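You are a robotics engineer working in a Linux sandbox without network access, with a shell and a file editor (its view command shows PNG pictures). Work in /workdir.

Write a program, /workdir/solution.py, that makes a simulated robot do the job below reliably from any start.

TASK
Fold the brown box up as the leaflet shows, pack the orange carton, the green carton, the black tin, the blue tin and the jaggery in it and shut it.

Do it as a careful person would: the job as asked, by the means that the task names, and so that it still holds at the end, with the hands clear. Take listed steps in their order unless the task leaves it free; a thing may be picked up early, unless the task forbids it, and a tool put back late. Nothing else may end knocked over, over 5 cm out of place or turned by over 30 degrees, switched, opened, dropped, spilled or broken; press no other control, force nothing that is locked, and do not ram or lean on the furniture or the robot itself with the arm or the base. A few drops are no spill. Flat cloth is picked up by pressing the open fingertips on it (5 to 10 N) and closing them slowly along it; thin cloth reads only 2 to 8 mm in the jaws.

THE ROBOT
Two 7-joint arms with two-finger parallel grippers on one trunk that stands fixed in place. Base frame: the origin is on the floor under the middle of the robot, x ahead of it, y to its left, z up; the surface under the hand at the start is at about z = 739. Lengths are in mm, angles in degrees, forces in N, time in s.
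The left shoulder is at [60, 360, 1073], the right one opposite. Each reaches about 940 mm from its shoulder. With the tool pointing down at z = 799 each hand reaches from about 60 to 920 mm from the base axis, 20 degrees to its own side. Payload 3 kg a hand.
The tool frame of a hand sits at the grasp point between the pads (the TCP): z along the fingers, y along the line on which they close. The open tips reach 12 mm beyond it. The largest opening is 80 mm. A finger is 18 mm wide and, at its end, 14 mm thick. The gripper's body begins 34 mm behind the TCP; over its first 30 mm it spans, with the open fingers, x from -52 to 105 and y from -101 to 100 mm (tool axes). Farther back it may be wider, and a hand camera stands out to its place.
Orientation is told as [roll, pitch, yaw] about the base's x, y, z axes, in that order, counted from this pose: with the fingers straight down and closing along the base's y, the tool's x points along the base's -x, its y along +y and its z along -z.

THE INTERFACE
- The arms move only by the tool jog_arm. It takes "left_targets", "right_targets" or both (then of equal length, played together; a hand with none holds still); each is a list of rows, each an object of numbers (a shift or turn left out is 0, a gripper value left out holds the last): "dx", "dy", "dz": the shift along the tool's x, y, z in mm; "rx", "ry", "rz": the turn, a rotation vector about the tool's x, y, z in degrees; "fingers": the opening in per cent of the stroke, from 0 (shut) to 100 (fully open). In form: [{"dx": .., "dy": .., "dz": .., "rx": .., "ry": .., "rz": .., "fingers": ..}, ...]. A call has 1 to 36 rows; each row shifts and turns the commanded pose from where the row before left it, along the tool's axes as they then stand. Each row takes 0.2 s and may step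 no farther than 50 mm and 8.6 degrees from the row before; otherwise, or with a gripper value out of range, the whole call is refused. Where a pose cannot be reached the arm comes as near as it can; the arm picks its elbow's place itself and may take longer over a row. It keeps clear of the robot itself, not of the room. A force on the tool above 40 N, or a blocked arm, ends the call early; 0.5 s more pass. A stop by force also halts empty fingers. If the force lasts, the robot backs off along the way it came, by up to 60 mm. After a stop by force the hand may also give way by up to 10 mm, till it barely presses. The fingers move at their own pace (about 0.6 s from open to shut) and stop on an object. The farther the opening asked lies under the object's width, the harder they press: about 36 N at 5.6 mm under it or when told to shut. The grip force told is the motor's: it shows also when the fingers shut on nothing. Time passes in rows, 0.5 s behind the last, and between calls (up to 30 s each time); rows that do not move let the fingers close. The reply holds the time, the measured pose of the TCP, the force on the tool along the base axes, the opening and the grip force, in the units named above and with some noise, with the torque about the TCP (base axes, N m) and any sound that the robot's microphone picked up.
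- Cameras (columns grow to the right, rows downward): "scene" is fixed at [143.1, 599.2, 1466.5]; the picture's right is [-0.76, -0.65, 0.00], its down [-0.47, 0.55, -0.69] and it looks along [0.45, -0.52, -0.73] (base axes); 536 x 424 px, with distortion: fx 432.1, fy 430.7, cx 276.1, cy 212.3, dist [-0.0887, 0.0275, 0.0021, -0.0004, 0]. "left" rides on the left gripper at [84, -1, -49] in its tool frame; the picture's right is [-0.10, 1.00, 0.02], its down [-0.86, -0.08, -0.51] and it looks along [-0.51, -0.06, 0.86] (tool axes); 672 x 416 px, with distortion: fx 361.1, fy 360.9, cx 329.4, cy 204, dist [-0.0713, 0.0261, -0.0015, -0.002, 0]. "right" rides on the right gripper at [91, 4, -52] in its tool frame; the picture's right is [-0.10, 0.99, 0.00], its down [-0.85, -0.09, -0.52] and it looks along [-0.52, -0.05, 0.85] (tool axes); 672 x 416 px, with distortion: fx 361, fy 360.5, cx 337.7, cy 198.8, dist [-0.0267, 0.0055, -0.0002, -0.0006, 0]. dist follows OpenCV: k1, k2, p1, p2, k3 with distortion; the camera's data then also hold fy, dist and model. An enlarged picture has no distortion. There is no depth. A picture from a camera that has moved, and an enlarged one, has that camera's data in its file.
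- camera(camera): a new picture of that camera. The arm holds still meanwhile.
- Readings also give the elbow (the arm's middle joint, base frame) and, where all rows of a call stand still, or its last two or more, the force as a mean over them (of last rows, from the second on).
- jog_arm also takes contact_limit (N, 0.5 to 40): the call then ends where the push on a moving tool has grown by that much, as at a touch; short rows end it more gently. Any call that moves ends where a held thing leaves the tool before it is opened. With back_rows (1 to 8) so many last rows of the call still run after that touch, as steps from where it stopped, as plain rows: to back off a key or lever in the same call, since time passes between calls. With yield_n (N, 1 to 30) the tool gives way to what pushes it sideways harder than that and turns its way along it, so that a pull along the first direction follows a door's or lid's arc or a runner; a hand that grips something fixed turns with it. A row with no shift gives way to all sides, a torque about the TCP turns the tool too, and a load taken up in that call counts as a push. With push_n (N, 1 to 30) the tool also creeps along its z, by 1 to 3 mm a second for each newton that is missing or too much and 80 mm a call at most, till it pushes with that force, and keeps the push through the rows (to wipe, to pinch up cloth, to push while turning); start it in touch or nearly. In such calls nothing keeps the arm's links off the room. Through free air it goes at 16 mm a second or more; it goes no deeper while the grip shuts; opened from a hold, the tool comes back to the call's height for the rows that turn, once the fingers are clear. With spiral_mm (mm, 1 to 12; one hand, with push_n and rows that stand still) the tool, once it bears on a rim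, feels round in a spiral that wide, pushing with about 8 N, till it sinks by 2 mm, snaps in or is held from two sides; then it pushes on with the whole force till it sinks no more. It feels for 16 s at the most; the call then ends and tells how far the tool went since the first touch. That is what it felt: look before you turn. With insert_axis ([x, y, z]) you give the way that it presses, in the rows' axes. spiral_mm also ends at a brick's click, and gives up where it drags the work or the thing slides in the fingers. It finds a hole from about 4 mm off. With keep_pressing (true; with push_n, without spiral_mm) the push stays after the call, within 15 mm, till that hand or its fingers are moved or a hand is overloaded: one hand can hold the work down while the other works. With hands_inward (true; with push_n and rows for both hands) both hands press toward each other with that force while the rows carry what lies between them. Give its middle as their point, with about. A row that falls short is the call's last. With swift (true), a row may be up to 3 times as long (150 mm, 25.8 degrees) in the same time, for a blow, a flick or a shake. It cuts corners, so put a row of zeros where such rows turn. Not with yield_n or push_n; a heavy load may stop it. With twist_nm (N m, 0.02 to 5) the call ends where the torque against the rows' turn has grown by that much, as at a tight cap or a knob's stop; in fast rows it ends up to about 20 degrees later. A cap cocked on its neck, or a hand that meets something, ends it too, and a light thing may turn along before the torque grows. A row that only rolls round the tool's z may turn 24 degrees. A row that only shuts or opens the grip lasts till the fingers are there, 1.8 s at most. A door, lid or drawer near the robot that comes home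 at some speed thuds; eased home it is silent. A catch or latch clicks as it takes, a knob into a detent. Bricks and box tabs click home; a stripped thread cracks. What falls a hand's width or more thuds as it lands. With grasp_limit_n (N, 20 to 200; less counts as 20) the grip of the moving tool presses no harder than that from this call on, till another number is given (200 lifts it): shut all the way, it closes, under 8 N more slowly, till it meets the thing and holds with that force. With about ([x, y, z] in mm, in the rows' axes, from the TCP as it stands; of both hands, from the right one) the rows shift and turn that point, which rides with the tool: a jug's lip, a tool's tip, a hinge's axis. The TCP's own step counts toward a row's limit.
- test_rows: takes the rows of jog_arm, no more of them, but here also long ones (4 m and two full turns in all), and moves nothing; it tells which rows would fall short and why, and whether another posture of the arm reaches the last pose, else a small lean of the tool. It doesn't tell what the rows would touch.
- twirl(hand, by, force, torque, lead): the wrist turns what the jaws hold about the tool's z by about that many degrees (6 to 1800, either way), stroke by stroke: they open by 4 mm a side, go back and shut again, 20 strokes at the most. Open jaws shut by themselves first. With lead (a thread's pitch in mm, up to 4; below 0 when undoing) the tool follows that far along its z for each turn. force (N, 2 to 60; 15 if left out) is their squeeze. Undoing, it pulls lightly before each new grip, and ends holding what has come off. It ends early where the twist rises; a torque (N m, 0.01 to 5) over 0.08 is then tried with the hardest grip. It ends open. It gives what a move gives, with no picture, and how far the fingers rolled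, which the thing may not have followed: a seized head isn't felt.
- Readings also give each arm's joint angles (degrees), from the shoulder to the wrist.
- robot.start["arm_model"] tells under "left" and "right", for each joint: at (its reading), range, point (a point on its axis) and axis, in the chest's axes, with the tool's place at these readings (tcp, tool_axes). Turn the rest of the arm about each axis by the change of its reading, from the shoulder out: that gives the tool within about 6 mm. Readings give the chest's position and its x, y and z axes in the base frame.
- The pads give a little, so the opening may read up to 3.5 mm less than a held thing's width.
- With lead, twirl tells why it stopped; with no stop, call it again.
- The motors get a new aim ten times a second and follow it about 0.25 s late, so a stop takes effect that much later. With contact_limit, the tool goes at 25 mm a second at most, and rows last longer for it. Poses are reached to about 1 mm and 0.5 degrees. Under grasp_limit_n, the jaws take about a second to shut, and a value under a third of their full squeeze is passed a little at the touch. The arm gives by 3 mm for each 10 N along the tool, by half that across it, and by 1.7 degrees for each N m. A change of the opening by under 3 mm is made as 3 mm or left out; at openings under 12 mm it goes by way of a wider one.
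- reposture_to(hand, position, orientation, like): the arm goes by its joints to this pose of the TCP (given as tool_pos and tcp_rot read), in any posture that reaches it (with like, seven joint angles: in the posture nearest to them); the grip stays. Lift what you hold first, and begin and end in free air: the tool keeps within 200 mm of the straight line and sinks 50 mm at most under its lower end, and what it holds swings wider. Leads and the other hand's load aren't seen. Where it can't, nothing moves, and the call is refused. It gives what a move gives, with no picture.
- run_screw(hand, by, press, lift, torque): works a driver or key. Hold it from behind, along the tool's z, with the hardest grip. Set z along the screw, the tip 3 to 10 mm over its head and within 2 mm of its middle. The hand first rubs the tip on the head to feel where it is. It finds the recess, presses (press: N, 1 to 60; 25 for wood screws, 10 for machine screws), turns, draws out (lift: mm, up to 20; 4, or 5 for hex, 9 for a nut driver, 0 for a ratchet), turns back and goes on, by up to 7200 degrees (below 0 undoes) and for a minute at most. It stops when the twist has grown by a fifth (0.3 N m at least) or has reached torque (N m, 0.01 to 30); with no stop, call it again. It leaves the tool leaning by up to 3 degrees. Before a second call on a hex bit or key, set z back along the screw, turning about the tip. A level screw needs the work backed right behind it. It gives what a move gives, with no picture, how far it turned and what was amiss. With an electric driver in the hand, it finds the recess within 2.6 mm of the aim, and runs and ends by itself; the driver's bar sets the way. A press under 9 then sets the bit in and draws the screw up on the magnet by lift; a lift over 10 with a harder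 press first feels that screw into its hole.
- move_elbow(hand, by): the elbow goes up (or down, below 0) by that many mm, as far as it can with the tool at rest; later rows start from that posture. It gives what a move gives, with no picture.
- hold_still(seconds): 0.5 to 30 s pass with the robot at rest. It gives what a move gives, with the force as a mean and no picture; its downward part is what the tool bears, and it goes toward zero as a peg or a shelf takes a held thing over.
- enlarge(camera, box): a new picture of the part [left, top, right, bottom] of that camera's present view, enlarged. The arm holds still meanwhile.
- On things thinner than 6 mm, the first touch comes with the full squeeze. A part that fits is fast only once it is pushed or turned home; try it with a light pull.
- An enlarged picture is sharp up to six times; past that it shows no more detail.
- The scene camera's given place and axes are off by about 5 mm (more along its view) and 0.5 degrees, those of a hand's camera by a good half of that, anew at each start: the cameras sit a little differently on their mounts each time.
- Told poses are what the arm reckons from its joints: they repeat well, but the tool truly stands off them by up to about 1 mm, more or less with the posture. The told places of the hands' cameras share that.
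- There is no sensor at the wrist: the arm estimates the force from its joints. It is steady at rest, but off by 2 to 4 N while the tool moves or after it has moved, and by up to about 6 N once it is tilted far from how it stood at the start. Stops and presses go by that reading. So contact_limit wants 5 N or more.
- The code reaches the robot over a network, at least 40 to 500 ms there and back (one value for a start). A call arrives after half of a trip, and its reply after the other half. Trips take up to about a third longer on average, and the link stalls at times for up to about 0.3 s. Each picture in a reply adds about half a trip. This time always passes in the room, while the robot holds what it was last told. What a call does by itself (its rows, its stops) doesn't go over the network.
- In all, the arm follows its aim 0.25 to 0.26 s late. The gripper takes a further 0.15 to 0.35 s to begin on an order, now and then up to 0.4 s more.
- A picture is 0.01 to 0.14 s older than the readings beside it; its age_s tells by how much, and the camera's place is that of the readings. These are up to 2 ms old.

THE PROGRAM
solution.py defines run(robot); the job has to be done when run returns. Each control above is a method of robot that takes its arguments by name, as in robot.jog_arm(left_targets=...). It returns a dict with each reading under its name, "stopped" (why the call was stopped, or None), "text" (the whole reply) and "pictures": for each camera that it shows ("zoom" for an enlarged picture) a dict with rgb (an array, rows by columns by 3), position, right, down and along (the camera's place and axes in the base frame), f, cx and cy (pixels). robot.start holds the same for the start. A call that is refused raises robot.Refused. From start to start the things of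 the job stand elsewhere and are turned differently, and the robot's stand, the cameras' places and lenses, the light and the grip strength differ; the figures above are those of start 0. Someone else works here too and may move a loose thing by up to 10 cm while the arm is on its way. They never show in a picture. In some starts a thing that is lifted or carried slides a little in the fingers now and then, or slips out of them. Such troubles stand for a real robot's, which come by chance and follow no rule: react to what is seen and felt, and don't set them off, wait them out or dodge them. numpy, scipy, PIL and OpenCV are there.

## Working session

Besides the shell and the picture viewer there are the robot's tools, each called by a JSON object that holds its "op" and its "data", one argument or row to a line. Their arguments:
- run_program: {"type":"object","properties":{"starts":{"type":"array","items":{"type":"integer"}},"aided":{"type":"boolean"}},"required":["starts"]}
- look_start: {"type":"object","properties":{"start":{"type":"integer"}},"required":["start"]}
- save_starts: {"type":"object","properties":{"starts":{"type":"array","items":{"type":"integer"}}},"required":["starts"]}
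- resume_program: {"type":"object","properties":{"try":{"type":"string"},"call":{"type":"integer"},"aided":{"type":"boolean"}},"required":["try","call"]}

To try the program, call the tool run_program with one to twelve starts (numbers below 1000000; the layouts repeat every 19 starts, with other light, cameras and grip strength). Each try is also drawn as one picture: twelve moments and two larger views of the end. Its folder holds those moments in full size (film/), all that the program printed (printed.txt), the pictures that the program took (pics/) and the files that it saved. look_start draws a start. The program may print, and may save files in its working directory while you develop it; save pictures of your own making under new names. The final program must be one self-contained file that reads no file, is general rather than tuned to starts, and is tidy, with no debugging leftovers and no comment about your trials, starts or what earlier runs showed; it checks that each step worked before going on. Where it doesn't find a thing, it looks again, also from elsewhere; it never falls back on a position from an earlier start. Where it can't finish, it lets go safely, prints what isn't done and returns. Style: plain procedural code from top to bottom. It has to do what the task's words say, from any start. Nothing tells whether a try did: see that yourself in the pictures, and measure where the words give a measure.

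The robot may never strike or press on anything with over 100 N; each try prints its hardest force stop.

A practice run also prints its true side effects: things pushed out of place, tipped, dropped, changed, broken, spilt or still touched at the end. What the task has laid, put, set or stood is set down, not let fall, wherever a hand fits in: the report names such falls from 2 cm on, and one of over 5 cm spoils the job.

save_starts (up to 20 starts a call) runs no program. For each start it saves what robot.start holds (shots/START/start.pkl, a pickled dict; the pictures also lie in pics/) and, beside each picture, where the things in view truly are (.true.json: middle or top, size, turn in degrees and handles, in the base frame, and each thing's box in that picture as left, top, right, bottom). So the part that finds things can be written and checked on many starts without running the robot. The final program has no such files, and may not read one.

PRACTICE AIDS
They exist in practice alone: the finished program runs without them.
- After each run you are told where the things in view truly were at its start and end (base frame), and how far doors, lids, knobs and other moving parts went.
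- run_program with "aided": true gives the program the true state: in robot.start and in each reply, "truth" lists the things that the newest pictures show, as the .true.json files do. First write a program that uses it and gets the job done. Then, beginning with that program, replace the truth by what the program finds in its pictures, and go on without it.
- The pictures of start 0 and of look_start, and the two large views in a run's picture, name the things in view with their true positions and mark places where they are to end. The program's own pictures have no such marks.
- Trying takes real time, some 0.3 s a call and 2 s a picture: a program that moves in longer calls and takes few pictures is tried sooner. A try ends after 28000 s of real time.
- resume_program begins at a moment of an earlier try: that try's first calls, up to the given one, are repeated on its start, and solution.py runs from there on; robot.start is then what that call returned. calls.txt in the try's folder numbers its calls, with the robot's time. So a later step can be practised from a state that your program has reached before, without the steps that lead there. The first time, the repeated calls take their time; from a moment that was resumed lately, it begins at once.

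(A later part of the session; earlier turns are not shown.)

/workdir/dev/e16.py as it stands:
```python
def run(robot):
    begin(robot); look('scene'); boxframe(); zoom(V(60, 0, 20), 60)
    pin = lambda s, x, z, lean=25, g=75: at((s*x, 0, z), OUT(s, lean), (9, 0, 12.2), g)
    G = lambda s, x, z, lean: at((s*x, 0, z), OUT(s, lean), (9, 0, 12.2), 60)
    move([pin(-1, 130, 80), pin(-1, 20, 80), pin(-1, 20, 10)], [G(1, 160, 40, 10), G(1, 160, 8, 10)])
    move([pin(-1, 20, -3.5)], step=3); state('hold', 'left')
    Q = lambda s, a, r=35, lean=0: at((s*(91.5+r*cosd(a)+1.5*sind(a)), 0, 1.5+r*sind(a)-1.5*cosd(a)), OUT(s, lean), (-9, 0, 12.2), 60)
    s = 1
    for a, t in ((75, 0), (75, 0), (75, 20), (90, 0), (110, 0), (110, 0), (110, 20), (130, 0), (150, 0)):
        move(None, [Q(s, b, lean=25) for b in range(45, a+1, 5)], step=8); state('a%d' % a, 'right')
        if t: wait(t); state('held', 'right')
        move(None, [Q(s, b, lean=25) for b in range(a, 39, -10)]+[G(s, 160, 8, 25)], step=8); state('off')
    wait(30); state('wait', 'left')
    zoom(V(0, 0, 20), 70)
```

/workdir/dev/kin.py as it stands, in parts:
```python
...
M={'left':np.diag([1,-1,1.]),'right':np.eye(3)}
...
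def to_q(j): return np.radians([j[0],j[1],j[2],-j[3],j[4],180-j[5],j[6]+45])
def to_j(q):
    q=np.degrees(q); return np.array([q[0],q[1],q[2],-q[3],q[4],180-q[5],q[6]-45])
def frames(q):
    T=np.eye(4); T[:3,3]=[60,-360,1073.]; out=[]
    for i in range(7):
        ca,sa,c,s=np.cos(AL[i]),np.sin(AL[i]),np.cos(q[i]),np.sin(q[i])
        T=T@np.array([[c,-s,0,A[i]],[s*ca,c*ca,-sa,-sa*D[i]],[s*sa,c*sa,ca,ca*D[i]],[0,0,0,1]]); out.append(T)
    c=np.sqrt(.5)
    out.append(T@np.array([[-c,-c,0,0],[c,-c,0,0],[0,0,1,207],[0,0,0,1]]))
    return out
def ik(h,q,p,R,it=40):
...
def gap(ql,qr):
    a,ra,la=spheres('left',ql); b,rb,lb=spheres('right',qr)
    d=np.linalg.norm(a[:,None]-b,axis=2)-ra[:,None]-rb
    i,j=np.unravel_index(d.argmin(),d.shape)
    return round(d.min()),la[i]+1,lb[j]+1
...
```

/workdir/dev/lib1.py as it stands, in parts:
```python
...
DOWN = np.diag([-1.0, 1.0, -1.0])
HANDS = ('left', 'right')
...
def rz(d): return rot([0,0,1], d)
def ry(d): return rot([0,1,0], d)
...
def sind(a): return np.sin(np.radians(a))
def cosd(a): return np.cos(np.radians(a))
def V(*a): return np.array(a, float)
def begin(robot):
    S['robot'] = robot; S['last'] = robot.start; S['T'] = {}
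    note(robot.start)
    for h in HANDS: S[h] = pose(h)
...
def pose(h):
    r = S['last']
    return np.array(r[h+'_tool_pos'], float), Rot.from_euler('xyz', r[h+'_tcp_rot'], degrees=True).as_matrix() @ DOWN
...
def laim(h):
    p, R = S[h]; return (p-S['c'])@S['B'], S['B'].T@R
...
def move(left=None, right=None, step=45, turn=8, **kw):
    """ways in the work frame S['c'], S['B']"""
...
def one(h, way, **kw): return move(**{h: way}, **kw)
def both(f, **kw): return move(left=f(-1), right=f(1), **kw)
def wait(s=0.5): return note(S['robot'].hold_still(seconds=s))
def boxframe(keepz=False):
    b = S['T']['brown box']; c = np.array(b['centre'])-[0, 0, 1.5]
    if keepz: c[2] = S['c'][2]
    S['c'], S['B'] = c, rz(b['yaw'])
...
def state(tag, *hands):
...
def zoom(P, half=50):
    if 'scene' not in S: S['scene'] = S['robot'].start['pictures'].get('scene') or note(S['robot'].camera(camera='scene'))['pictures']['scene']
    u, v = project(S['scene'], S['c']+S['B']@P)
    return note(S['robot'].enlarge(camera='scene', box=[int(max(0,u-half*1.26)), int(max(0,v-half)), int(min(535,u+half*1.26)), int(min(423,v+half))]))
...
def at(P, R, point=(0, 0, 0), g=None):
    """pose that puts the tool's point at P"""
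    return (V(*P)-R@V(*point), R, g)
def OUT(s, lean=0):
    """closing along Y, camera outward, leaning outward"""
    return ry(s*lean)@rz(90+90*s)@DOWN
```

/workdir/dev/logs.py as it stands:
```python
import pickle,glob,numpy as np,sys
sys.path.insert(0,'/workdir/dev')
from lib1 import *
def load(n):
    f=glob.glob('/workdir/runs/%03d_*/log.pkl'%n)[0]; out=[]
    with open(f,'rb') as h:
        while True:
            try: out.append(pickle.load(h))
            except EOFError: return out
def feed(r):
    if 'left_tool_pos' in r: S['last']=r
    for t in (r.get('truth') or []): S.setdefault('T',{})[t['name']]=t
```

{"op": "resume_program", "data": {
  "try": "032_start16",
  "call": 28,
  "aided": true
}}

```text
start 16: the program ran to its end; ended at 231 s after 27 calls; force stops 0; side effects: remedy box is still touched; picture: runs/033_start16/film.png
truly, at the start (base frame, mm): brown box middle [518.0, 111.0, 740.0], turned -86.0 degrees; orange carton middle [744.0, -231.0, 756.0], turned 180.0 degrees; brown box inside top [520.0, 111.0, 742.0], turned -86.0 degrees; green carton middle [721.0, -153.0, 756.0], turned 133.0 degrees; black tin middle [598.0, -153.0, 756.0], turned 74.0 degrees; blue tin middle [646.0, -273.0, 756.0], turned 70.0 degrees; jaggery middle [525.0, -240.0, 757.0], turned -138.0 degrees; yellow towel middle [407.0, -579.0, 759.0], its own corners [[430.0, -688.0, 739.0], [479.0, -633.0, 753.0], [352.0, -453.0, 739.0], [437.0, -653.0, 782.0]], 18% lying open; remedy board middle [633.0, -220.0, 742.0], turned -79.0 degrees; brown box front wall middle [414.0, 103.0, 740.0], turned to -0.0 degrees (shut 90.0, open 0.0); brown box back wall middle [622.0, 118.0, 740.0], turned to -0.0 degrees (shut 90.0, open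 0.0); brown box right side middle [527.0, -5.0, 740.0], turned to 0.0 degrees (shut 90.0, open 0.0); brown box left side middle [510.0, 227.0, 740.0], turned to 0.0 degrees (shut 90.0, open 0.0); brown box wall top middle [386.0, 101.0, 740.0], turned to -0.0 degrees (shut 90.0, open 0.0); brown box right front ear middle [422.0, -13.0, 740.0], turned to -0.0 degrees (shut 90.0, open 0.0); brown box left front ear middle [405.0, 220.0, 740.0], turned to -0.0 degrees (shut 90.0, open 0.0)
truly, at the end (base frame, mm): brown box middle [515.0, 139.0, 740.0], turned -87.0 degrees; brown box inside top [517.0, 139.0, 742.0], turned -87.0 degrees; green carton middle [721.0, -153.0, 756.0], turned 133.0 degrees; jaggery middle [525.0, -240.0, 757.0], turned -138.0 degrees; brown box right side middle [521.0, 41.0, 764.0], turned to 75.0 degrees (shut 90.0, open 0.0); brown box left side middle [509.0, 254.0, 749.0], turned to 21.1 degrees (shut 90.0, open 0.0); brown box front wall middle [411.0, 133.0, 740.0], turned to 0.0 degrees (shut 90.0, open 0.0); brown box back wall middle [619.0, 145.0, 741.0], turned to 2.0 degrees (shut 90.0, open 0.0); brown box right front ear middle [416.0, 35.0, 764.0], turned to -0.9 degrees (shut 90.0, open 0.0); brown box right back ear middle [624.0, 46.0, 764.0], turned to -1.7 degrees (shut 90.0, open 0.0); brown box wall top middle [383.0, 132.0, 740.0], turned to -0.0 degrees (shut 90.0, open 0.0); brown box left back ear middle [613.0, 259.0, 749.0], turned to 0.7 degrees (shut 90.0, open 0.0); brown box left front ear middle [404.0, 248.0, 749.0], turned to 0.0 degrees (shut 90.0, open 0.0); brown box inner wall middle [355.0, 130.0, 740.0], turned to -0.0 degrees (shut 90.0, open 0.0); brown box lid middle [718.0, 150.0, 742.0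], turned to -1.7 degrees (shut 90.0, open 0.0); brown box right lid wing middle [727.0, 44.0, 743.0], turned to 1.3 degrees (shut 90.0, open 0.0)
truly, parts that move: brown box front wall turns from 90 (shut) to 0 (open) degrees: -0 at the start, -0 to 2.2 on the way, 0 at the end; brown box back wall turns from 90 (shut) to 0 (open) degrees: -0 at the start, -0 to 15.8 on the way, 2 at the end; brown box right side turns from 90 (shut) to 0 (open) degrees: 0 at the start, 0 to 140.8 on the way, 75 at the end; brown box left side turns from 90 (shut) to 0 (open) degrees: 0 at the start, 0 to 48.3 on the way, 21.1 at the end; brown box wall top turns from 90 (shut) to 0 (open) degrees: -0 at the start, -0 to -0 on the way, -0 at the end; brown box right front ear turns from 90 (shut) to 0 (open) degrees: -0 at the start, -11.2 to -0 on the way, -0.9 at the end; brown box left front ear turns from 90 (shut) to 0 (open) degrees: -0 at the start, -0 to 0.1 on the way, 0 at the end; brown box left back ear turns from 90 (shut) to 0 (open) degrees: 0 at the start, 0 to 0.9 on the way, 0.7 at the end
5 hold: l(-16.6,-0.2,17.7)F(-1,-4,19)g75.2 box(0,0,1)y-87t0 RS=38 LS=21 LBE=1 BW=2 RW=1 LW=1 LID=-2
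6 a75: r(115.9,-0.2,42.4)F(3,-1,-0)g60.0 RS=73
7 off: RS=38
8 a75: r(115.9,-0.4,42.9)F(4,0,1)g60.0 RS=73
9 off: RS=38
10 a75: r(116.8,0.2,42.3)F(3,0,-1)g60.0 RS=71
11 held: r(116.6,0.1,42.3)F(2,0,-0)g60.0 box(-1,1,1)y-87t0
12 off: RS=38
13 a90: r(107.5,0.8,45.3)F(5,-1,0)g60.0 RS=87
14 off: RS=42
15 a110: r(95.6,0.8,43.7)F(4,-0,2)g60.0 RS=105 RBE=-1
16 off: RS=52
17 a110: r(95.8,0.5,42.8)F(4,-1,1)g60.0 RS=106
18 off: RS=55
19 a110: r(94.9,1.1,43.3)F(4,-0,2)g60.0 RS=107
20 held: r(94.7,1.0,43.3)F(4,-0,2)g60.0
21 off: RS=63
22 a130: r(83.3,0.5,38.3)F(3,-2,2)g60.0 RS=127 RBE=-2
23 off: RS=68 RBE=-1
24 a150: r(76.7,0.6,32.5)F(6,-2,10)g60.0 RS=141 RBE=-11 RFE=-11
25 off: RS=75 RBE=-2 RFE=-1
26 wait: l(-17.0,1.0,17.6)F(-1,-1,18)g75.2
```

```bash
cd /workdir && sed -i 's/for a, t in .*/for a, t in ((138, 0), (138, 5), (138, 10), (138, 30), (138, 60), (138, 120)):/; s/if t: wait(t); state(.held., .right.)/for k in range((t+29)\/\/30): wait(min(t, 30))/; s/wait(30); state(.wait., .left.)/for k in range(4): wait(30); state("wait")/' dev/e16.py && cat dev/lib1.py dev/e16.py > solution.py
```

```text
(no output)
```

{"op": "resume_program", "data": {
  "try": "032_start16",
  "call": 28,
  "aided": true
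}}

```text
start 16: the program ran to its end; ended at 503 s after 31 calls; force stops 0; side effects: remedy box is still touched; picture: runs/034_start16/film.png
truly, at the start (base frame, mm): brown box middle [518.0, 111.0, 740.0], turned -86.0 degrees; orange carton middle [744.0, -231.0, 756.0], turned 180.0 degrees; brown box inside top [520.0, 111.0, 742.0], turned -86.0 degrees; green carton middle [721.0, -153.0, 756.0], turned 133.0 degrees; black tin middle [598.0, -153.0, 756.0], turned 74.0 degrees; blue tin middle [646.0, -273.0, 756.0], turned 70.0 degrees; jaggery middle [525.0, -240.0, 757.0], turned -138.0 degrees; yellow towel middle [407.0, -579.0, 759.0], its own corners [[430.0, -688.0, 739.0], [479.0, -633.0, 753.0], [352.0, -453.0, 739.0], [437.0, -653.0, 782.0]], 18% lying open; remedy board middle [633.0, -220.0, 742.0], turned -79.0 degrees; brown box front wall middle [414.0, 103.0, 740.0], turned to -0.0 degrees (shut 90.0, open 0.0); brown box back wall middle [622.0, 118.0, 740.0], turned to -0.0 degrees (shut 90.0, open 0.0); brown box right side middle [527.0, -5.0, 740.0], turned to 0.0 degrees (shut 90.0, open 0.0); brown box left side middle [510.0, 227.0, 740.0], turned to 0.0 degrees (shut 90.0, open 0.0); brown box wall top middle [386.0, 101.0, 740.0], turned to -0.0 degrees (shut 90.0, open 0.0); brown box right front ear middle [422.0, -13.0, 740.0], turned to -0.0 degrees (shut 90.0, open 0.0); brown box left front ear middle [405.0, 220.0, 740.0], turned to -0.0 degrees (shut 90.0, open 0.0)
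truly, at the end (base frame, mm): brown box middle [515.0, 139.0, 740.0], turned -87.0 degrees; brown box inside top [517.0, 139.0, 742.0], turned -87.0 degrees; green carton middle [721.0, -153.0, 756.0], turned 133.0 degrees; jaggery middle [525.0, -240.0, 757.0], turned -138.0 degrees; brown box right side middle [521.0, 42.0, 765.0], turned to 77.5 degrees (shut 90.0, open 0.0); brown box left side middle [509.0, 254.0, 749.0], turned to 21.0 degrees (shut 90.0, open 0.0); brown box back wall middle [620.0, 144.0, 741.0], turned to 2.1 degrees (shut 90.0, open 0.0); brown box front wall middle [411.0, 133.0, 740.0], turned to 0.0 degrees (shut 90.0, open 0.0); brown box right front ear middle [416.0, 37.0, 765.0], turned to -0.0 degrees (shut 90.0, open 0.0); brown box right back ear middle [624.0, 47.0, 764.0], turned to -1.4 degrees (shut 90.0, open 0.0); brown box wall top middle [383.0, 132.0, 740.0], turned to -0.0 degrees (shut 90.0, open 0.0); brown box left back ear middle [613.0, 259.0, 749.0], turned to 0.7 degrees (shut 90.0, open 0.0); brown box left front ear middle [405.0, 248.0, 749.0], turned to 0.0 degrees (shut 90.0, open 0.0); brown box inner wall middle [355.0, 130.0, 740.0], turned to -0.0 degrees (shut 90.0, open 0.0); brown box lid middle [718.0, 149.0, 742.0], turned to -1.7 degrees (shut 90.0, open 0.0); brown box right lid wing middle [727.0, 44.0, 743.0], turned to 1.2 degrees (shut 90.0, open 0.0)
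truly, parts that move: brown box front wall turns from 90 (shut) to 0 (open) degrees: -0 at the start, -0 to -0 on the way, 0 at the end; brown box back wall turns from 90 (shut) to 0 (open) degrees: -0 at the start, -0 to 2.5 on the way, 2.1 at the end; brown box right side turns from 90 (shut) to 0 (open) degrees: 0 at the start, 0 to 131.7 on the way, 77.5 at the end; brown box left side turns from 90 (shut) to 0 (open) degrees: 0 at the start, 0 to 21.1 on the way, 21 at the end; brown box wall top turns from 90 (shut) to 0 (open) degrees: -0 at the start, -0 to -0 on the way, -0 at the end; brown box right front ear turns from 90 (shut) to 0 (open) degrees: -0 at the start, -0 to -0 on the way, -0 at the end; brown box left front ear turns from 90 (shut) to 0 (open) degrees: -0 at the start, -0 to -0 on the way, 0 at the end; brown box right back ear turns from 90 (shut) to 0 (open) degrees: 0.5 at the start, -2.7 to 0.5 on the way, -1.4 at the end
5 hold: l(-16.7,-0.1,17.7)F(-1,-4,19)g74.9 box(0,0,1)y-87t0 RS=38 LS=21 LBE=1 BW=2 RW=1 LW=1 LID=-2
6 a138: r(81.2,0.9,37.0)F(2,-0,4)g60.0 RS=131 RBE=-3
7 off: RS=67 RBE=-1
8 a138: r(81.1,0.1,36.7)F(2,1,4)g60.0 RS=132 RBE=-3
10 off: RS=76 RBE=-1
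11 a138: r(81.4,-0.1,37.2)F(2,0,1)g60.0 box(-1,0,1)y-87t0 RS=131 RBE=-3
13 off: box(-1,1,1)y-87t0 RS=78 RBE=-1
14 a138: r(81.5,0.3,37.3)F(1,-1,2)g60.0 RS=131 RBE=-3
16 off: RS=78 RBE=-1
17 a138: r(81.5,-0.3,37.7)F(3,-2,3)g60.0 RS=130 RBE=-3
20 off: RS=78 RBE=-1
21 a138: r(81.0,0.5,38.2)F(0,1,3)g60.0 RS=130 RBE=-3
26 off: RS=78 RBE=-1
27 wait:
28 wait:
29 wait:
30 wait:
```

```bash
cd /workdir && cat > dev/f1.py <<'EOF'
HAND = {-1: 'left', 1: 'right'}
def locate(): zoom(V(0, 0, 20), 70); boxframe('c' in S)
def heel(s, x, y, z, lean, g=60): return at((s*x, y, z), OUT(s, lean), (9, 0, 12.2), g)
def toe(s, x, y, z, lean, d=0, g=60): return at((s*x, y, z), OUT(s, lean), (-9, 0, 12.2-d), g)
def goto(s, target, top=110):
    p, R = laim(HAND[s]); q, Q, g = target
    one(HAND[s], [(V(p[0], p[1], max(p[2], top)), R), (V(q[0], q[1], max(q[2], top)), Q, g), target])
def press(s, x, y, lean):
    goto(s, heel(s, x, y, 12, lean, 75))
    one(HAND[s], heel(s, x, y, -3, lean, 75), step=3)
def clear(s):
    p, R = laim(HAND[s])
    one(HAND[s], [(p+[0, 0, 30], R)], step=6)
    goto(s, heel(s, 230, 0, 130, 0))
def crease_sides():
    press(1, 118, 15, 15)
    R = ry(-2.5)@rz(90)@DOWN
    A = lambda a, r, z=0: at((91.5-r*cosd(a), 15, z+r*sind(a)), R, (0, 35, 12.2), 70)
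    goto(-1, A(0, 240, 15))
    move([A(0, 240, 5), A(0, 238), A(0, 234), A(0, 227.2)])
    move([A(a, 227.2) for a in range(1, 37)]); wait(5); state('T', 'left')
    move([A(a, 227.2) for a in range(35, 9, -2)]+[A(10, 245)]); state('low')
    clear(1); clear(-1); locate(); state('free')
    press(-1, 118, 15, 15)
    F = lambda a: toe(1, 228*cosd(a)-91.5, 15, 228*sind(a), min(3+3*a, 34-0.4*a), min(5+a, 12))
    goto(1, heel(1, 175, 15, 1.5, 12))
    move(None, [F(a) for a in (3, 4, 6, 8, *range(10, 51, 4))], step=12); wait(5); state('T2', *HANDS)
    move(None, [F(a) for a in range(50, 9, -4)]+[heel(1, 190, 15, 30, 20)]); state('low')
    clear(-1); clear(1); locate(); state('free')
def raise_side(s):
    def Q(a):
        lean, d = min(25, a-3), min(13, 6.5+a/10)
        r = 50.2 if a <= 65 else 50.2-d
        return toe(s, 91.5+r*cosd(a)+1.5*sind(a)-(2 if a < 65 else 0), 0, 1.5+r*sind(a)-1.5*cosd(a), lean, d if a <= 65 else 0)
    goto(s, heel(s, 175, 0, 1.5, 12))
    one(HAND[s], [Q(a) for a in range(15, 141, 5)], step=8); wait(8); state('side', *HANDS)
    one(HAND[s], [Q(a) for a in range(140, 69, -10)]+[heel(s, 150, 0, 40, 20)]); state('off')
TIP = np.array([(x, y*k, z) for x in (-9, 9) for y, z in ((14, 12.2), (17, -9)) for k in (-1, 1)])
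def against(o, D, N, R, r, g=0):
    return (o+r*D+(1.5-(TIP@R.T@N).min())*N, R, g)
def fold_ear(s, e, x, top=155):
    E = lambda b, dz=0: against(V(s*x, e*75.8, 40+dz), V(-s*sind(b), e*cosd(b), 0), V(s*cosd(b), e*sind(b), 0), OUT(s, 20), 36)
    goto(s, E(-25))
    for b0, b1 in ((-20, 90), (90, top)):
        one(HAND[s], [E(b) for b in np.linspace(b0, b1, 11)]); state('ear%d' % b1, HAND[s])
    wait(8)
    one(HAND[s], [E(b) for b in np.linspace(top, 70, 8)]+[E(70, 50)]); state('off')
def run(robot):
    begin(robot); boxframe()
    both(lambda s: [(V(s*190, 0, 200), rz(90+45*s)@DOWN, 60), heel(s, 230, 0, 130, 0)])
    locate()
    crease_sides()
    press(-1, 49, 0, 0); raise_side(1); clear(1); clear(-1); locate()
    press(1, 49, 20, 0); raise_side(-1); zoom(V(-90, -90, 20), 50); fold_ear(-1, -1, 95); clear(-1); clear(1); locate()
    press(-1, 49, 20, 0); zoom(V(90, -90, 20), 50); fold_ear(1, -1, 95, 170); clear(1); clear(-1); locate(); state('end')
EOF
cat dev/lib1.py dev/f1.py > solution.py
```

```text
(no output)
```

{"op": "run_program", "data": {
  "starts": [16],
  "aided": true
}}

```text
start 16: the program ran to its end; ended at 174 s after 66 calls; force stops 2, the hardest at 40 N; side effects: none; picture: runs/035_start16/film.png
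truly, at the start (base frame, mm): brown box middle [518.0, 111.0, 740.0], turned -86.0 degrees; orange carton middle [744.0, -231.0, 756.0], turned 180.0 degrees; brown box inside top [520.0, 111.0, 742.0], turned -86.0 degrees; green carton middle [721.0, -153.0, 756.0], turned 133.0 degrees; black tin middle [598.0, -153.0, 756.0], turned 74.0 degrees; blue tin middle [646.0, -273.0, 756.0], turned 70.0 degrees; jaggery middle [525.0, -240.0, 757.0], turned -138.0 degrees; yellow towel middle [407.0, -579.0, 759.0], its own corners [[430.0, -688.0, 739.0], [479.0, -633.0, 753.0], [352.0, -453.0, 739.0], [437.0, -653.0, 782.0]], 18% lying open; remedy board middle [633.0, -220.0, 742.0], turned -79.0 degrees; brown box front wall middle [414.0, 103.0, 740.0], turned to -0.0 degrees (shut 90.0, open 0.0); brown box back wall middle [622.0, 118.0, 740.0], turned to -0.0 degrees (shut 90.0, open 0.0); brown box right side middle [527.0, -5.0, 740.0], turned to 0.0 degrees (shut 90.0, open 0.0); brown box left side middle [510.0, 227.0, 740.0], turned to 0.0 degrees (shut 90.0, open 0.0); brown box wall top middle [386.0, 101.0, 740.0], turned to -0.0 degrees (shut 90.0, open 0.0); brown box right front ear middle [422.0, -13.0, 740.0], turned to -0.0 degrees (shut 90.0, open 0.0); brown box left front ear middle [405.0, 220.0, 740.0], turned to -0.0 degrees (shut 90.0, open 0.0)
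truly, at the end (base frame, mm): brown box middle [557.0, 126.0, 740.0], turned -79.0 degrees; orange carton middle [744.0, -231.0, 756.0], turned 180.0 degrees; brown box inside top [559.0, 126.0, 742.0], turned -79.0 degrees; green carton middle [721.0, -153.0, 756.0], turned 133.0 degrees; black tin middle [598.0, -153.0, 756.0], turned 74.0 degrees; jaggery middle [525.0, -240.0, 757.0], turned -138.0 degrees; brown box left side middle [538.0, 221.0, 765.0], turned to 77.1 degrees (shut 90.0, open 0.0); brown box right side middle [580.0, 12.0, 747.0], turned to 16.1 degrees (shut 90.0, open 0.0); remedy board middle [633.0, -220.0, 742.0], turned -79.0 degrees; brown box left back ear middle [640.0, 242.0, 764.0], turned to -1.1 degrees (shut 90.0, open 0.0); brown box left front ear middle [436.0, 197.0, 765.0], turned to 6.9 degrees (shut 90.0, open 0.0); brown box right back ear middle [682.0, 33.0, 748.0], turned to 1.2 degrees (shut 90.0, open 0.0); brown box right front ear middle [477.0, -8.0, 747.0], turned to -0.0 degrees (shut 90.0, open 0.0); brown box left lid wing middle [739.0, 271.0, 741.0], turned to 1.3 degrees (shut 90.0, open 0.0); brown box right lid wing middle [781.0, 62.0, 741.0], turned to 1.3 degrees (shut 90.0, open 0.0); brown box back wall middle [660.0, 146.0, 740.0], turned to -0.0 degrees (shut 90.0, open 0.0)
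truly, parts that move: brown box front wall turns from 90 (shut) to 0 (open) degrees: -0 at the start, -0 to 1.6 on the way, 0 at the end; brown box back wall turns from 90 (shut) to 0 (open) degrees: -0 at the start, -0 to 13.7 on the way, -0 at the end; brown box right side turns from 90 (shut) to 0 (open) degrees: 0 at the start, 0 to 32.6 on the way, 16.1 at the end; brown box left side turns from 90 (shut) to 0 (open) degrees: 0 at the start, 0 to 131.9 on the way, 77.1 at the end; brown box wall top turns from 90 (shut) to 0 (open) degrees: -0 at the start, -0 to 0.5 on the way, 0.5 at the end; brown box right front ear turns from 90 (shut) to 0 (open) degrees: -0 at the start, -0 to -0 on the way, -0 at the end; brown box left front ear turns from 90 (shut) to 0 (open) degrees: -0 at the start, -0.2 to 9.4 on the way, 6.9 at the end; brown box left back ear turns from 90 (shut) to 0 (open) degrees: 0 at the start, -1.1 to 0.1 on the way, -1.1 at the end
8 T: l(-61.0,14.8,149.0)F(-10,-1,3)g71.4 box(16,1,51)y-86t33 FW=1 BW=10 RS=33 LS=11
9 low: box(2,1,13)y-86t8 FW=2 BW=1 RS=8 LS=1
14 free: box(0,0,1)y-86t0 FW=1 BW=0 RS=12 RW=1
19 T2: l(-114.1,15.7,17.1)F(-4,-1,15)g74.9 r(64.4,14.3,172.8)F(3,0,-1)g60.0 box(-27,-0,65)y-86t44 BW=14 RS=28 LS=42
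20 low: box(-3,1,18)y-86t11 FW=2 BW=2 RS=16 LS=11
25 free: box(0,0,1)y-86t0 FW=1 BW=0 LS=16 LW=1
   FORCE stopped in row 10 (left hand): the force on the tool passed its limit at 40 N (the reading
30 side: l(-41.1,1.7,16.6)F(-2,-2,5)g74.9 r(140.1,0.1,31.1)F(1,-1,-0)g60.0 box(-4,1,4)y-86t2 RS=30 LS=17
31 off: box(-58,1,1)y-86t0 FW=0 RS=16
41 side: l(-77.9,1.0,40.7)F(-3,-1,3)g60.0 r(39.6,20.7,14.9)F(2,0,14)g75.2 box(0,0,1)y-86t0 LS=132
42 off: LS=78
   FORCE stopped in row 11 (right hand): the force on the tool passed its limit at 40 N (the readin
45 ear90: l(-71.6,-106.0,46.3)F(-3,1,1)g0.0 box(23,15,1)y-82t0 LS=88 LFE=9 RBE=1 IW=1 STOP
46 ear155: l(-61.7,-51.6,40.1)F(-1,1,1)g0.0 box(47,38,1)y-79t0 LS=77 LFE=7 LBE=-1
48 off:
58 ear90: r(62.9,-88.9,50.6)F(-1,-1,-0)g0.0 box(0,0,2)y-79t0
59 ear170: r(76.5,-37.6,50.5)F(0,0,2)g0.0
61 off:
66 end:
```

```bash
cd /workdir && python3 - <<'EOF'
s=open('dev/f1.py').read()
s=s[:s.index('def run(')]
open('dev/f1.py','w').write(s)
open('dev/r.py','w').write('''def run(robot):
    begin(robot); boxframe(); locate()
    press(-1, 40, 0, 15); raise_side(1); clear(1); clear(-1); locate()
    press(1, 40, 20, 15); raise_side(-1); zoom(V(-90, -90, 20), 50); fold_ear(-1, -1, 95); clear(-1); clear(1); locate()
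    press(-1, 40, 20, 15); zoom(V(90, -90, 20), 50); fold_ear(1, -1, 95, 170); clear(1); clear(-1); locate(); state('end')
''')
EOF
cat dev/lib1.py dev/f1.py dev/r.py > solution.py
```

```text
(no output)
```

{"op": "resume_program", "data": {
  "try": "035_start16",
  "call": 24,
  "aided": true
}}

```text
start 16: the program ran to its end; ended at 174 s after 43 calls; force stops 1, the hardest at 40 N; side effects: none; picture: runs/036_start16/film.png
truly, at the start (base frame, mm): brown box middle [518.0, 111.0, 740.0], turned -86.0 degrees; orange carton middle [744.0, -231.0, 756.0], turned 180.0 degrees; brown box inside top [520.0, 111.0, 742.0], turned -86.0 degrees; green carton middle [721.0, -153.0, 756.0], turned 133.0 degrees; black tin middle [598.0, -153.0, 756.0], turned 74.0 degrees; blue tin middle [646.0, -273.0, 756.0], turned 70.0 degrees; jaggery middle [525.0, -240.0, 757.0], turned -138.0 degrees; yellow towel middle [407.0, -579.0, 759.0], its own corners [[430.0, -688.0, 739.0], [479.0, -633.0, 753.0], [352.0, -453.0, 739.0], [437.0, -653.0, 782.0]], 18% lying open; remedy board middle [633.0, -220.0, 742.0], turned -79.0 degrees; brown box front wall middle [414.0, 103.0, 740.0], turned to -0.0 degrees (shut 90.0, open 0.0); brown box back wall middle [622.0, 118.0, 740.0], turned to -0.0 degrees (shut 90.0, open 0.0); brown box right side middle [527.0, -5.0, 740.0], turned to 0.0 degrees (shut 90.0, open 0.0); brown box left side middle [510.0, 227.0, 740.0], turned to 0.0 degrees (shut 90.0, open 0.0); brown box wall top middle [386.0, 101.0, 740.0], turned to -0.0 degrees (shut 90.0, open 0.0); brown box right front ear middle [422.0, -13.0, 740.0], turned to -0.0 degrees (shut 90.0, open 0.0); brown box left front ear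 middle [405.0, 220.0, 740.0], turned to -0.0 degrees (shut 90.0, open 0.0)
truly, at the end (base frame, mm): brown box middle [581.0, 85.0, 740.0], turned -78.0 degrees; orange carton middle [744.0, -231.0, 756.0], turned 180.0 degrees; brown box inside top [583.0, 86.0, 742.0], turned -78.0 degrees; green carton middle [721.0, -153.0, 756.0], turned 133.0 degrees; black tin middle [598.0, -153.0, 756.0], turned 74.0 degrees; jaggery middle [525.0, -240.0, 757.0], turned -138.0 degrees; brown box left side middle [561.0, 179.0, 765.0], turned to 79.8 degrees (shut 90.0, open 0.0); remedy board middle [633.0, -220.0, 742.0], turned -79.0 degrees; brown box right side middle [601.0, -8.0, 765.0], turned to 80.0 degrees (shut 90.0, open 0.0); brown box left back ear middle [662.0, 201.0, 765.0], turned to -1.0 degrees (shut 90.0, open 0.0); brown box right front ear middle [498.0, -30.0, 765.0], turned to 0.4 degrees (shut 90.0, open 0.0); brown box left front ear middle [459.0, 153.0, 765.0], turned to 7.4 degrees (shut 90.0, open 0.0); brown box right back ear middle [703.0, 13.0, 765.0], turned to -1.2 degrees (shut 90.0, open 0.0); brown box left lid wing middle [760.0, 232.0, 741.0], turned to 1.3 degrees (shut 90.0, open 0.0); brown box back wall middle [683.0, 107.0, 740.0], turned to -0.0 degrees (shut 90.0, open 0.0); brown box front wall middle [479.0, 63.0, 740.0], turned to 0.0 degrees (shut 90.0, open 0.0)
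truly, parts that move: brown box front wall turns from 90 (shut) to 0 (open) degrees: -0 at the start, -0 to 1.6 on the way, 0 at the end; brown box back wall turns from 90 (shut) to 0 (open) degrees: -0 at the start, -0 to 13.7 on the way, -0 at the end; brown box right side turns from 90 (shut) to 0 (open) degrees: 0 at the start, 0 to 135.7 on the way, 80 at the end; brown box left side turns from 90 (shut) to 0 (open) degrees: 0 at the start, 0 to 135.7 on the way, 79.8 at the end; brown box wall top turns from 90 (shut) to 0 (open) degrees: -0 at the start, -0 to 0.2 on the way, -0 at the end; brown box right front ear turns from 90 (shut) to 0 (open) degrees: -0 at the start, -2.6 to 0.4 on the way, 0.4 at the end; brown box left front ear turns from 90 (shut) to 0 (open) degrees: -0 at the start, -2.5 to 8.1 on the way, 7.4 at the end; brown box left back ear turns from 90 (shut) to 0 (open) degrees: 0 at the start, -2.5 to 0.1 on the way, -1 at the end
7 side: l(-34.7,1.3,16.9)F(-4,-2,12)g74.9 r(78.1,0.1,35.9)F(4,-2,3)g60.0 box(-1,0,1)y-86t0 LS=16 RS=136 RBE=-3 RFE=-3 LW=1 RW=1
8 off: RS=80 RBE=-1 RFE=-1
18 side: l(-78.3,0.4,36.1)F(-5,1,4)g60.0 r(34.2,20.8,16.8)F(2,-3,12)g74.9 box(0,1,1)y-86t0 LS=136 LBE=-2 LFE=-2
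19 off: LS=80 LBE=-1 LFE=-1
   FORCE stopped in row 11 (left hand): the force on the tool passed its limit at 40 N (the reading
22 ear90: l(-68.1,-101.6,42.4)F(1,1,-1)g0.0 box(31,21,1)y-81t0 LS=81 LFE=8 IW=1 STOP
23 ear155: l(-63.6,-51.8,39.3)F(-3,-1,-0)g0.0 box(48,50,1)y-89t0 LS=83 RS=92
25 off: box(44,42,1)y-84t0 LS=80 RS=89 LFE=7
35 ear90: r(64.4,-87.9,52.2)F(-0,-3,2)g0.0 box(0,1,2)y-84t0 RS=129 RFE=0
36 ear170: r(77.1,-35.7,54.0)F(-3,-4,6)g0.0 box(-9,21,2)y-78t0 RS=120 RFE=-1
38 off: box(-8,20,2)y-78t0 RS=80 RFE=0
43 end: box(0,0,2)y-78t0
```

```bash
cd /workdir && python3 - <<'EOF'
s=open('dev/f1.py').read()
s=s[:s.index('def fold_ear(')]+'''def fold_ear(s, e, x, top=155):
    E = lambda b, dz=0: against(V(s*x, e*75.8, np.interp(b, (0, 20, 60), (20, 24, 35))+dz), V(-s*sind(b), e*cosd(b), 0), V(s*cosd(b), e*sind(b), 0), OUT(s, 12), np.interp(b, (20, 90), (54, 40)))
    goto(s, E(-20))
    for b0, b1 in ((-15, 30), (30, 60), (60, 90), (90, 120), (120, top)):
        one(HAND[s], [E(b) for b in np.linspace(b0, b1, 6)]); state('ear%d' % b1, HAND[s])
    wait(8)
    one(HAND[s], [E(b) for b in np.linspace(top, 70, 8)]+[E(70, 50)]); state('off')
'''
open('dev/f1.py','w').write(s)
open('dev/r.py','w').write('''def run(robot):
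    begin(robot); boxframe(); locate()
    zoom(V(-90, -90, 20), 50); fold_ear(-1, -1, 94); clear(-1); clear(1); locate()
    press(-1, 40, 20, 15); zoom(V(90, -90, 20), 50); fold_ear(1, -1, 94, 170); clear(1); clear(-1); locate(); state('end')
''')
EOF
cat dev/lib1.py dev/f1.py dev/r.py > solution.py; grep -n enlarge runs/036_start16/calls.txt | cut -c1-30 | tr '\n' ';'
```

```text
2:2 3.6 s enlarge;14:14 37.3 s enlarge;26:26 64.0 s enlarge;37:37 94.0 s enlarge;44:44 117.0 s enlarge;54:54 143.5 s enlarge;57:57 147.7 s enlarge;67:67 173.9 s enlarge;
```

{"op": "resume_program", "data": {
  "try": "036_start16",
  "call": 44,
  "aided": true
}}

```text
start 16: the program ran to its end; ended at 178 s after 32 calls; force stops 0; side effects: none; picture: runs/037_start16/film.png
truly, at the start (base frame, mm): brown box middle [518.0, 111.0, 740.0], turned -86.0 degrees; orange carton middle [744.0, -231.0, 756.0], turned 180.0 degrees; brown box inside top [520.0, 111.0, 742.0], turned -86.0 degrees; green carton middle [721.0, -153.0, 756.0], turned 133.0 degrees; black tin middle [598.0, -153.0, 756.0], turned 74.0 degrees; blue tin middle [646.0, -273.0, 756.0], turned 70.0 degrees; jaggery middle [525.0, -240.0, 757.0], turned -138.0 degrees; yellow towel middle [407.0, -579.0, 759.0], its own corners [[430.0, -688.0, 739.0], [479.0, -633.0, 753.0], [352.0, -453.0, 739.0], [437.0, -653.0, 782.0]], 18% lying open; remedy board middle [633.0, -220.0, 742.0], turned -79.0 degrees; brown box front wall middle [414.0, 103.0, 740.0], turned to -0.0 degrees (shut 90.0, open 0.0); brown box back wall middle [622.0, 118.0, 740.0], turned to -0.0 degrees (shut 90.0, open 0.0); brown box right side middle [527.0, -5.0, 740.0], turned to 0.0 degrees (shut 90.0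, open 0.0); brown box left side middle [510.0, 227.0, 740.0], turned to 0.0 degrees (shut 90.0, open 0.0); brown box wall top middle [386.0, 101.0, 740.0], turned to -0.0 degrees (shut 90.0, open 0.0); brown box right front ear middle [422.0, -13.0, 740.0], turned to -0.0 degrees (shut 90.0, open 0.0); brown box left front ear middle [405.0, 220.0, 740.0], turned to -0.0 degrees (shut 90.0, open 0.0)
truly, at the end (base frame, mm): brown box middle [538.0, 105.0, 740.0], turned -80.0 degrees; brown box inside top [539.0, 105.0, 742.0], turned -80.0 degrees; black tin middle [598.0, -153.0, 756.0], turned 74.0 degrees; brown box right side middle [557.0, 0.0, 761.0], turned to 55.0 degrees (shut 90.0, open 0.0); brown box right front ear middle [476.0, 10.0, 777.0], turned to 86.0 degrees (shut 90.0, open 0.0); remedy board middle [633.0, -220.0, 742.0], turned -79.0 degrees; brown box right back ear middle [659.0, 19.0, 760.0], turned to -1.1 degrees (shut 90.0, open 0.0); brown box left side middle [520.0, 201.0, 764.0], turned to 74.6 degrees (shut 90.0, open 0.0); brown box left back ear middle [622.0, 221.0, 764.0], turned to -1.2 degrees (shut 90.0, open 0.0); brown box left front ear middle [443.0, 159.0, 772.0], turned to 75.2 degrees (shut 90.0, open 0.0); brown box front wall middle [435.0, 86.0, 740.0], turned to 0.2 degrees (shut 90.0, open 0.0); brown box wall top middle [407.0, 80.0, 740.0], turned to -0.0 degrees (shut 90.0, open 0.0); brown box back wall middle [640.0, 124.0, 740.0], turned to -0.0 degrees (shut 90.0, open 0.0); brown box right lid wing middle [760.0, 38.0, 741.0], turned to 1.3 degrees (shut 90.0, open 0.0); brown box inner wall middle [380.0, 75.0, 740.0], turned to -0.0 degrees (shut 90.0, open 0.0); brown box left lid wing middle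 [721.0, 247.0, 741.0], turned to 1.3 degrees (shut 90.0, open 0.0)
truly, parts that move: brown box front wall turns from 90 (shut) to 0 (open) degrees: -0 at the start, -0 to 0.8 on the way, 0.2 at the end; brown box back wall turns from 90 (shut) to 0 (open) degrees: -0 at the start, -0 to -0 on the way, -0 at the end; brown box right side turns from 90 (shut) to 0 (open) degrees: 0 at the start, 0 to 135.7 on the way, 55 at the end; brown box left side turns from 90 (shut) to 0 (open) degrees: 0 at the start, 0 to 135.7 on the way, 74.6 at the end; brown box wall top turns from 90 (shut) to 0 (open) degrees: -0 at the start, -0 to -0 on the way, -0 at the end; brown box right front ear turns from 90 (shut) to 0 (open) degrees: -0 at the start, -2.6 to 107.4 on the way, 86 at the end; brown box left front ear turns from 90 (shut) to 0 (open) degrees: -0 at the start, -2.5 to 147.8 on the way, 75.2 at the end; brown box left back ear turns from 90 (shut) to 0 (open) degrees: 0.1 at the start, -2.5 to 0.1 on the way, -1.2 at the end
5 ear30: l(-84.1,-130.0,26.5)F(-3,-1,1)g0.0 box(0,1,1)y-86t0 LS=89 RS=80 RBE=-1 LFE=26 LBE=-1 RFE=-1 RW=1 LW=1
6 ear60: l(-64.3,-115.7,35.4)F(-1,0,0)g0.0 LS=91 LFE=58
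7 ear90: l(-54.4,-94.3,35.7)F(-1,-5,5)g0.0 LS=92 LFE=95
8 ear120: l(-48.5,-74.8,35.5)F(-1,-3,5)g0.0 box(2,5,1)y-88t0 LFE=118
9 ear155: l(-60.4,-47.1,35.4)F(-0,-1,-0)g0.0 LS=77 LFE=148
11 off: box(1,4,1)y-88t0 LS=75 LFE=87
21 ear30: r(84.9,-131.5,21.1)F(2,-1,-0)g0.0 box(0,0,2)y-88t0 RS=89 LFE=84 RFE=26
22 ear60: r(64.9,-116.7,29.8)F(1,-2,1)g0.0 RS=90 RFE=62
23 ear90: r(55.3,-95.6,30.9)F(0,-3,5)g0.0 box(0,2,2)y-88t0 RS=92 RFE=96
   !! right hand out of reac .. row 5: the arm would meet the other arm; short by 4.0 mm and 0.0 degrees)
24 ear120: r(50.2,-85.9,31.2)F(2,-8,7)g0.0 box(-1,5,2)y-87t0 LFE=83 RFE=106
   !! right hand out of reac .. row 2: the arm would meet the other arm; short by 8.0 mm and 0.0 degrees)
25 ear170: r(50.2,-85.8,31.2)F(2,-8,7)g0.0
   !! right hand out of reac .. row 2: the arm would meet the other arm; short by 14.0 mm and 0.0 degrees)
27 off: box(-1,5,2)y-86t0 RFE=107
   !! right hand out of reac .. row 1: the arm would meet the other arm; short by 6.0 mm and 0.0 degrees)
32 end: box(0,0,1)y-80t0 RS=55 LFE=75 RFE=86
```

```bash
cd /workdir && python3 - <<'EOF'
import sys; sys.path.insert(0,'/workdir/dev')
from logs import *
import kin
L=load(37)
for i in (7,8,9,21,22,23,24,27):
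    r=L[i]; ql,qr=kin.to_q(r['left_joint angles']),kin.to_q(r['right_joint angles'])
    print(i,kin.gap(ql,qr),np.round(r['left_joint angles']),np.round(r['right_joint angles']),np.round(r['left_elbow']),np.round(r['right_elbow']))
EOF
ls runs/037_start16/film runs/037_start16/pics
```

```text
7 (7, 5, 5) [  21.   20.   13.  150.   56.    6. -109.] [ 13.  49.  27. 107. -19.  21. -46.] [ 224.  277. 1343.] [ 331. -257. 1224.]
8 (2, 5, 5) [  21.   21.   11.  147.   50.    7. -104.] [ 13.  49.  27. 107. -19.  21. -46.] [ 231.  278. 1338.] [ 331. -257. 1224.]
9 (8, 5, 5) [  17.   22.   10.  145.   43.   10. -101.] [ 13.  49.  27. 107. -19.  21. -46.] [ 242.  288. 1334.] [ 331. -257. 1224.]
21 (54, 5, 6) [  9.  33.  14. 131.  28.  13. -95.] [ 22.  32.  21. 137. -16.   5. -37.] [ 291.  303. 1296.] [ 266. -246. 1299.]
22 (28, 5, 6) [  9.  33.  14. 131.  28.  13. -95.] [ 22.  33.  22. 133. -15.   8. -37.] [ 291.  303. 1296.] [ 268. -243. 1296.]
23 (12, 5, 6) [  9.  33.  14. 131.  28.  13. -95.] [ 22.  35.  22. 129. -15.  11. -38.] [ 292.  303. 1296.] [ 275. -242. 1289.]
24 (6, 5, 6) [  9.  33.  14. 131.  28.  13. -94.] [ 22.  36.  22. 127. -15.  12. -38.] [ 292.  303. 1296.] [ 278. -240. 1285.]
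27 (5, 5, 6) [  9.  33.  14. 131.  28.  13. -94.] [ 22.  36.  22. 127. -15.  12. -38.] [ 292.  303. 1296.] [ 278. -240. 1285.]
runs/037_start16/film:
00_62s.png
01_68s.png
02_84s.png
03_90s.png
04_96s.png
05_106s.png
06_117s.png
07_125s.png
08_137s.png
09_145s.png
10_170s.png
11_178s.png

runs/037_start16/pics:
064_zoom.json
064_zoom.png
065_scene.json
065_scene.png
066_zoom.json
066_zoom.png
067_zoom.json
067_zoom.png
083_zoom.json
083_zoom.png
086_zoom.json
086_zoom.png
101_zoom.json
101_zoom.png
```

View /workdir/runs/037_start16/film.png

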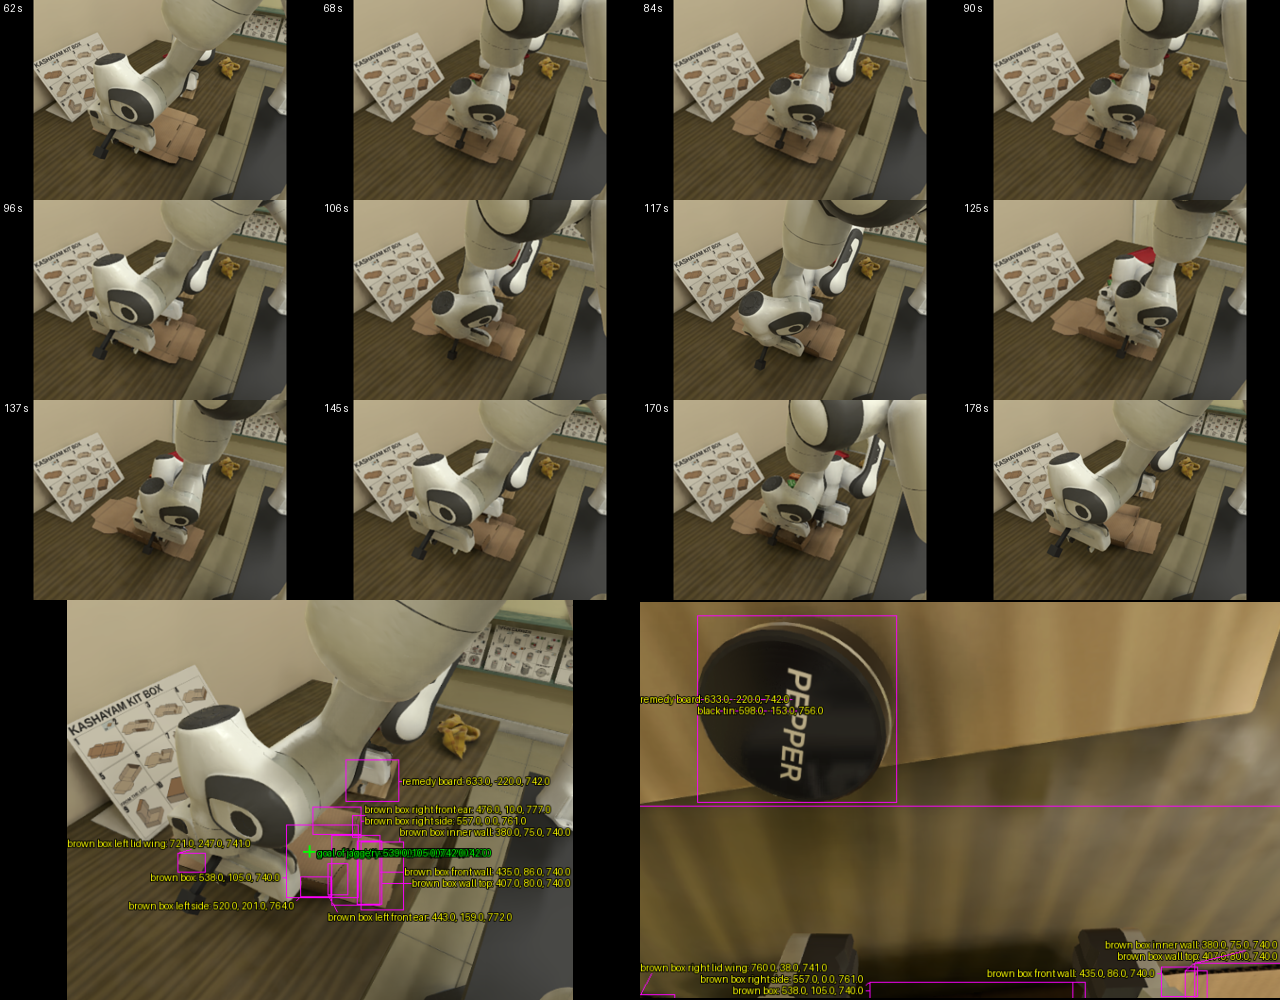

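```bash
cd /workdir && python3 - <<'EOF'
import sys; sys.path.insert(0,'/workdir/dev')
from logs import *
import kin
def null(q):
    F=kin.frames(q); E=F[7]
    J=np.array([np.r_[np.cross(T[:3,2],E[:3,3]-T[:3,3])/300,T[:3,2]] for T in F[:7]]).T
    n=np.linalg.svd(J)[2][-1]; return n*np.sign(n[0])
for n in (35,):
  L=load(n)
  for h in HANDS:
    q=kin.to_q(L[0][h+'_joint angles']); q0=q.copy()
    for i,r in enumerate(L):
        if h+'_joint angles' not in r: continue
        feed(r); p,R=pose(h)
        E=kin.frames(q)[7]; p0=kin.M[h]@E[:3,3]; R0=kin.M[h]@E[:3,:3]@kin.M[h]; v=Rot.from_matrix(R@R0.T).as_rotvec()
        for t in np.linspace(.1,1,10): q,e=kin.ik(h,q,p0+(p-p0)*t,Rot.from_rotvec(v*t).as_matrix()@R0)
        qt=kin.to_q(r[h+'_joint angles'])
        if i%8==1: print(h[0],i,np.round(kin.to_j(qt)),np.round(kin.to_j(q)), round(np.degrees(null(qt)@(qt-q0)),1))
EOF
```

```text
l 1 [ 14.   3. -10. 148.   1.  29. -83.] [ 15.   3. -11. 148.   1.  29. -83.] 9.8
l 9 [ 26.  21.  -8. 140.  16.  19.   7.] [ 34.  22. -15. 139.  24.  20.   2.] 22.7
l 17 [  10.   29.    7.  136.   46.   14. -114.] [  11.   28.    7.  136.   47.   15. -114.] 60.1
l 33 [ 27.  30.  -2. 134.   4.  16. -64.] [ 33.  30.  -7. 134.  12.  17. -70.] 50.0
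l 41 [  -0.   23.   12.  139.   62.   22. -134.] [   1.   23.   12.  139.   62.   22. -134.] 21.7
l 49 [ -46.   -7.   68.  160.   64.   27. -122.] [   7.   -3.   15.  161.   57.   23. -117.] -114.5
l 57 [-17.  41.  34. 122. -47.  30. -27.] [ 14.  34.   5. 126.  -8.  21. -52.] -43.7
l 65 [-61.  10.  61. 146. -17.  30. -64.] [ -3.   4.   6. 146.  -1.  29. -76.] -63.5
r 1 [  6.  16.  21. 130. -10.  35. -59.] [ 10.  16.  17. 130.  -8.  35. -60.] 3.1
r 9 [ 11.  42.  23. 119.  -5.  16. -62.] [ 12.  41.  22. 119.  -3.  16. -63.] 20.4
r 17 [  7.  39.  22. 123.  -7.  16. -64.] [  8.  38.  21. 123.  -5.  16. -66.] 20.2
r 33 [ -6.  18.  34. 130. -17.  36. -54.] [  0.  17.  27. 130. -13.  36. -57.] -15.9
r 41 [ 25.  54.  24.  90. -30.  42. -32.] [ 28.  53.  20.  90. -25.  41. -34.] -19.5
r 49 [ 24.  54.  25.  89. -29.  44. -34.] [ 27.  53.  21.  89. -24.  43. -36.] -19.8
r 57 [ -6.  37.  38. 131.  -7.  14. -70.] [ -6.  36.  38. 131.  -7.  14. -70.] 15.7
r 65 [ -2.  28.  29. 113. -18.  44. -63.] [ -1.  27.  28. 113. -18.  44. -64.] -11.3
```

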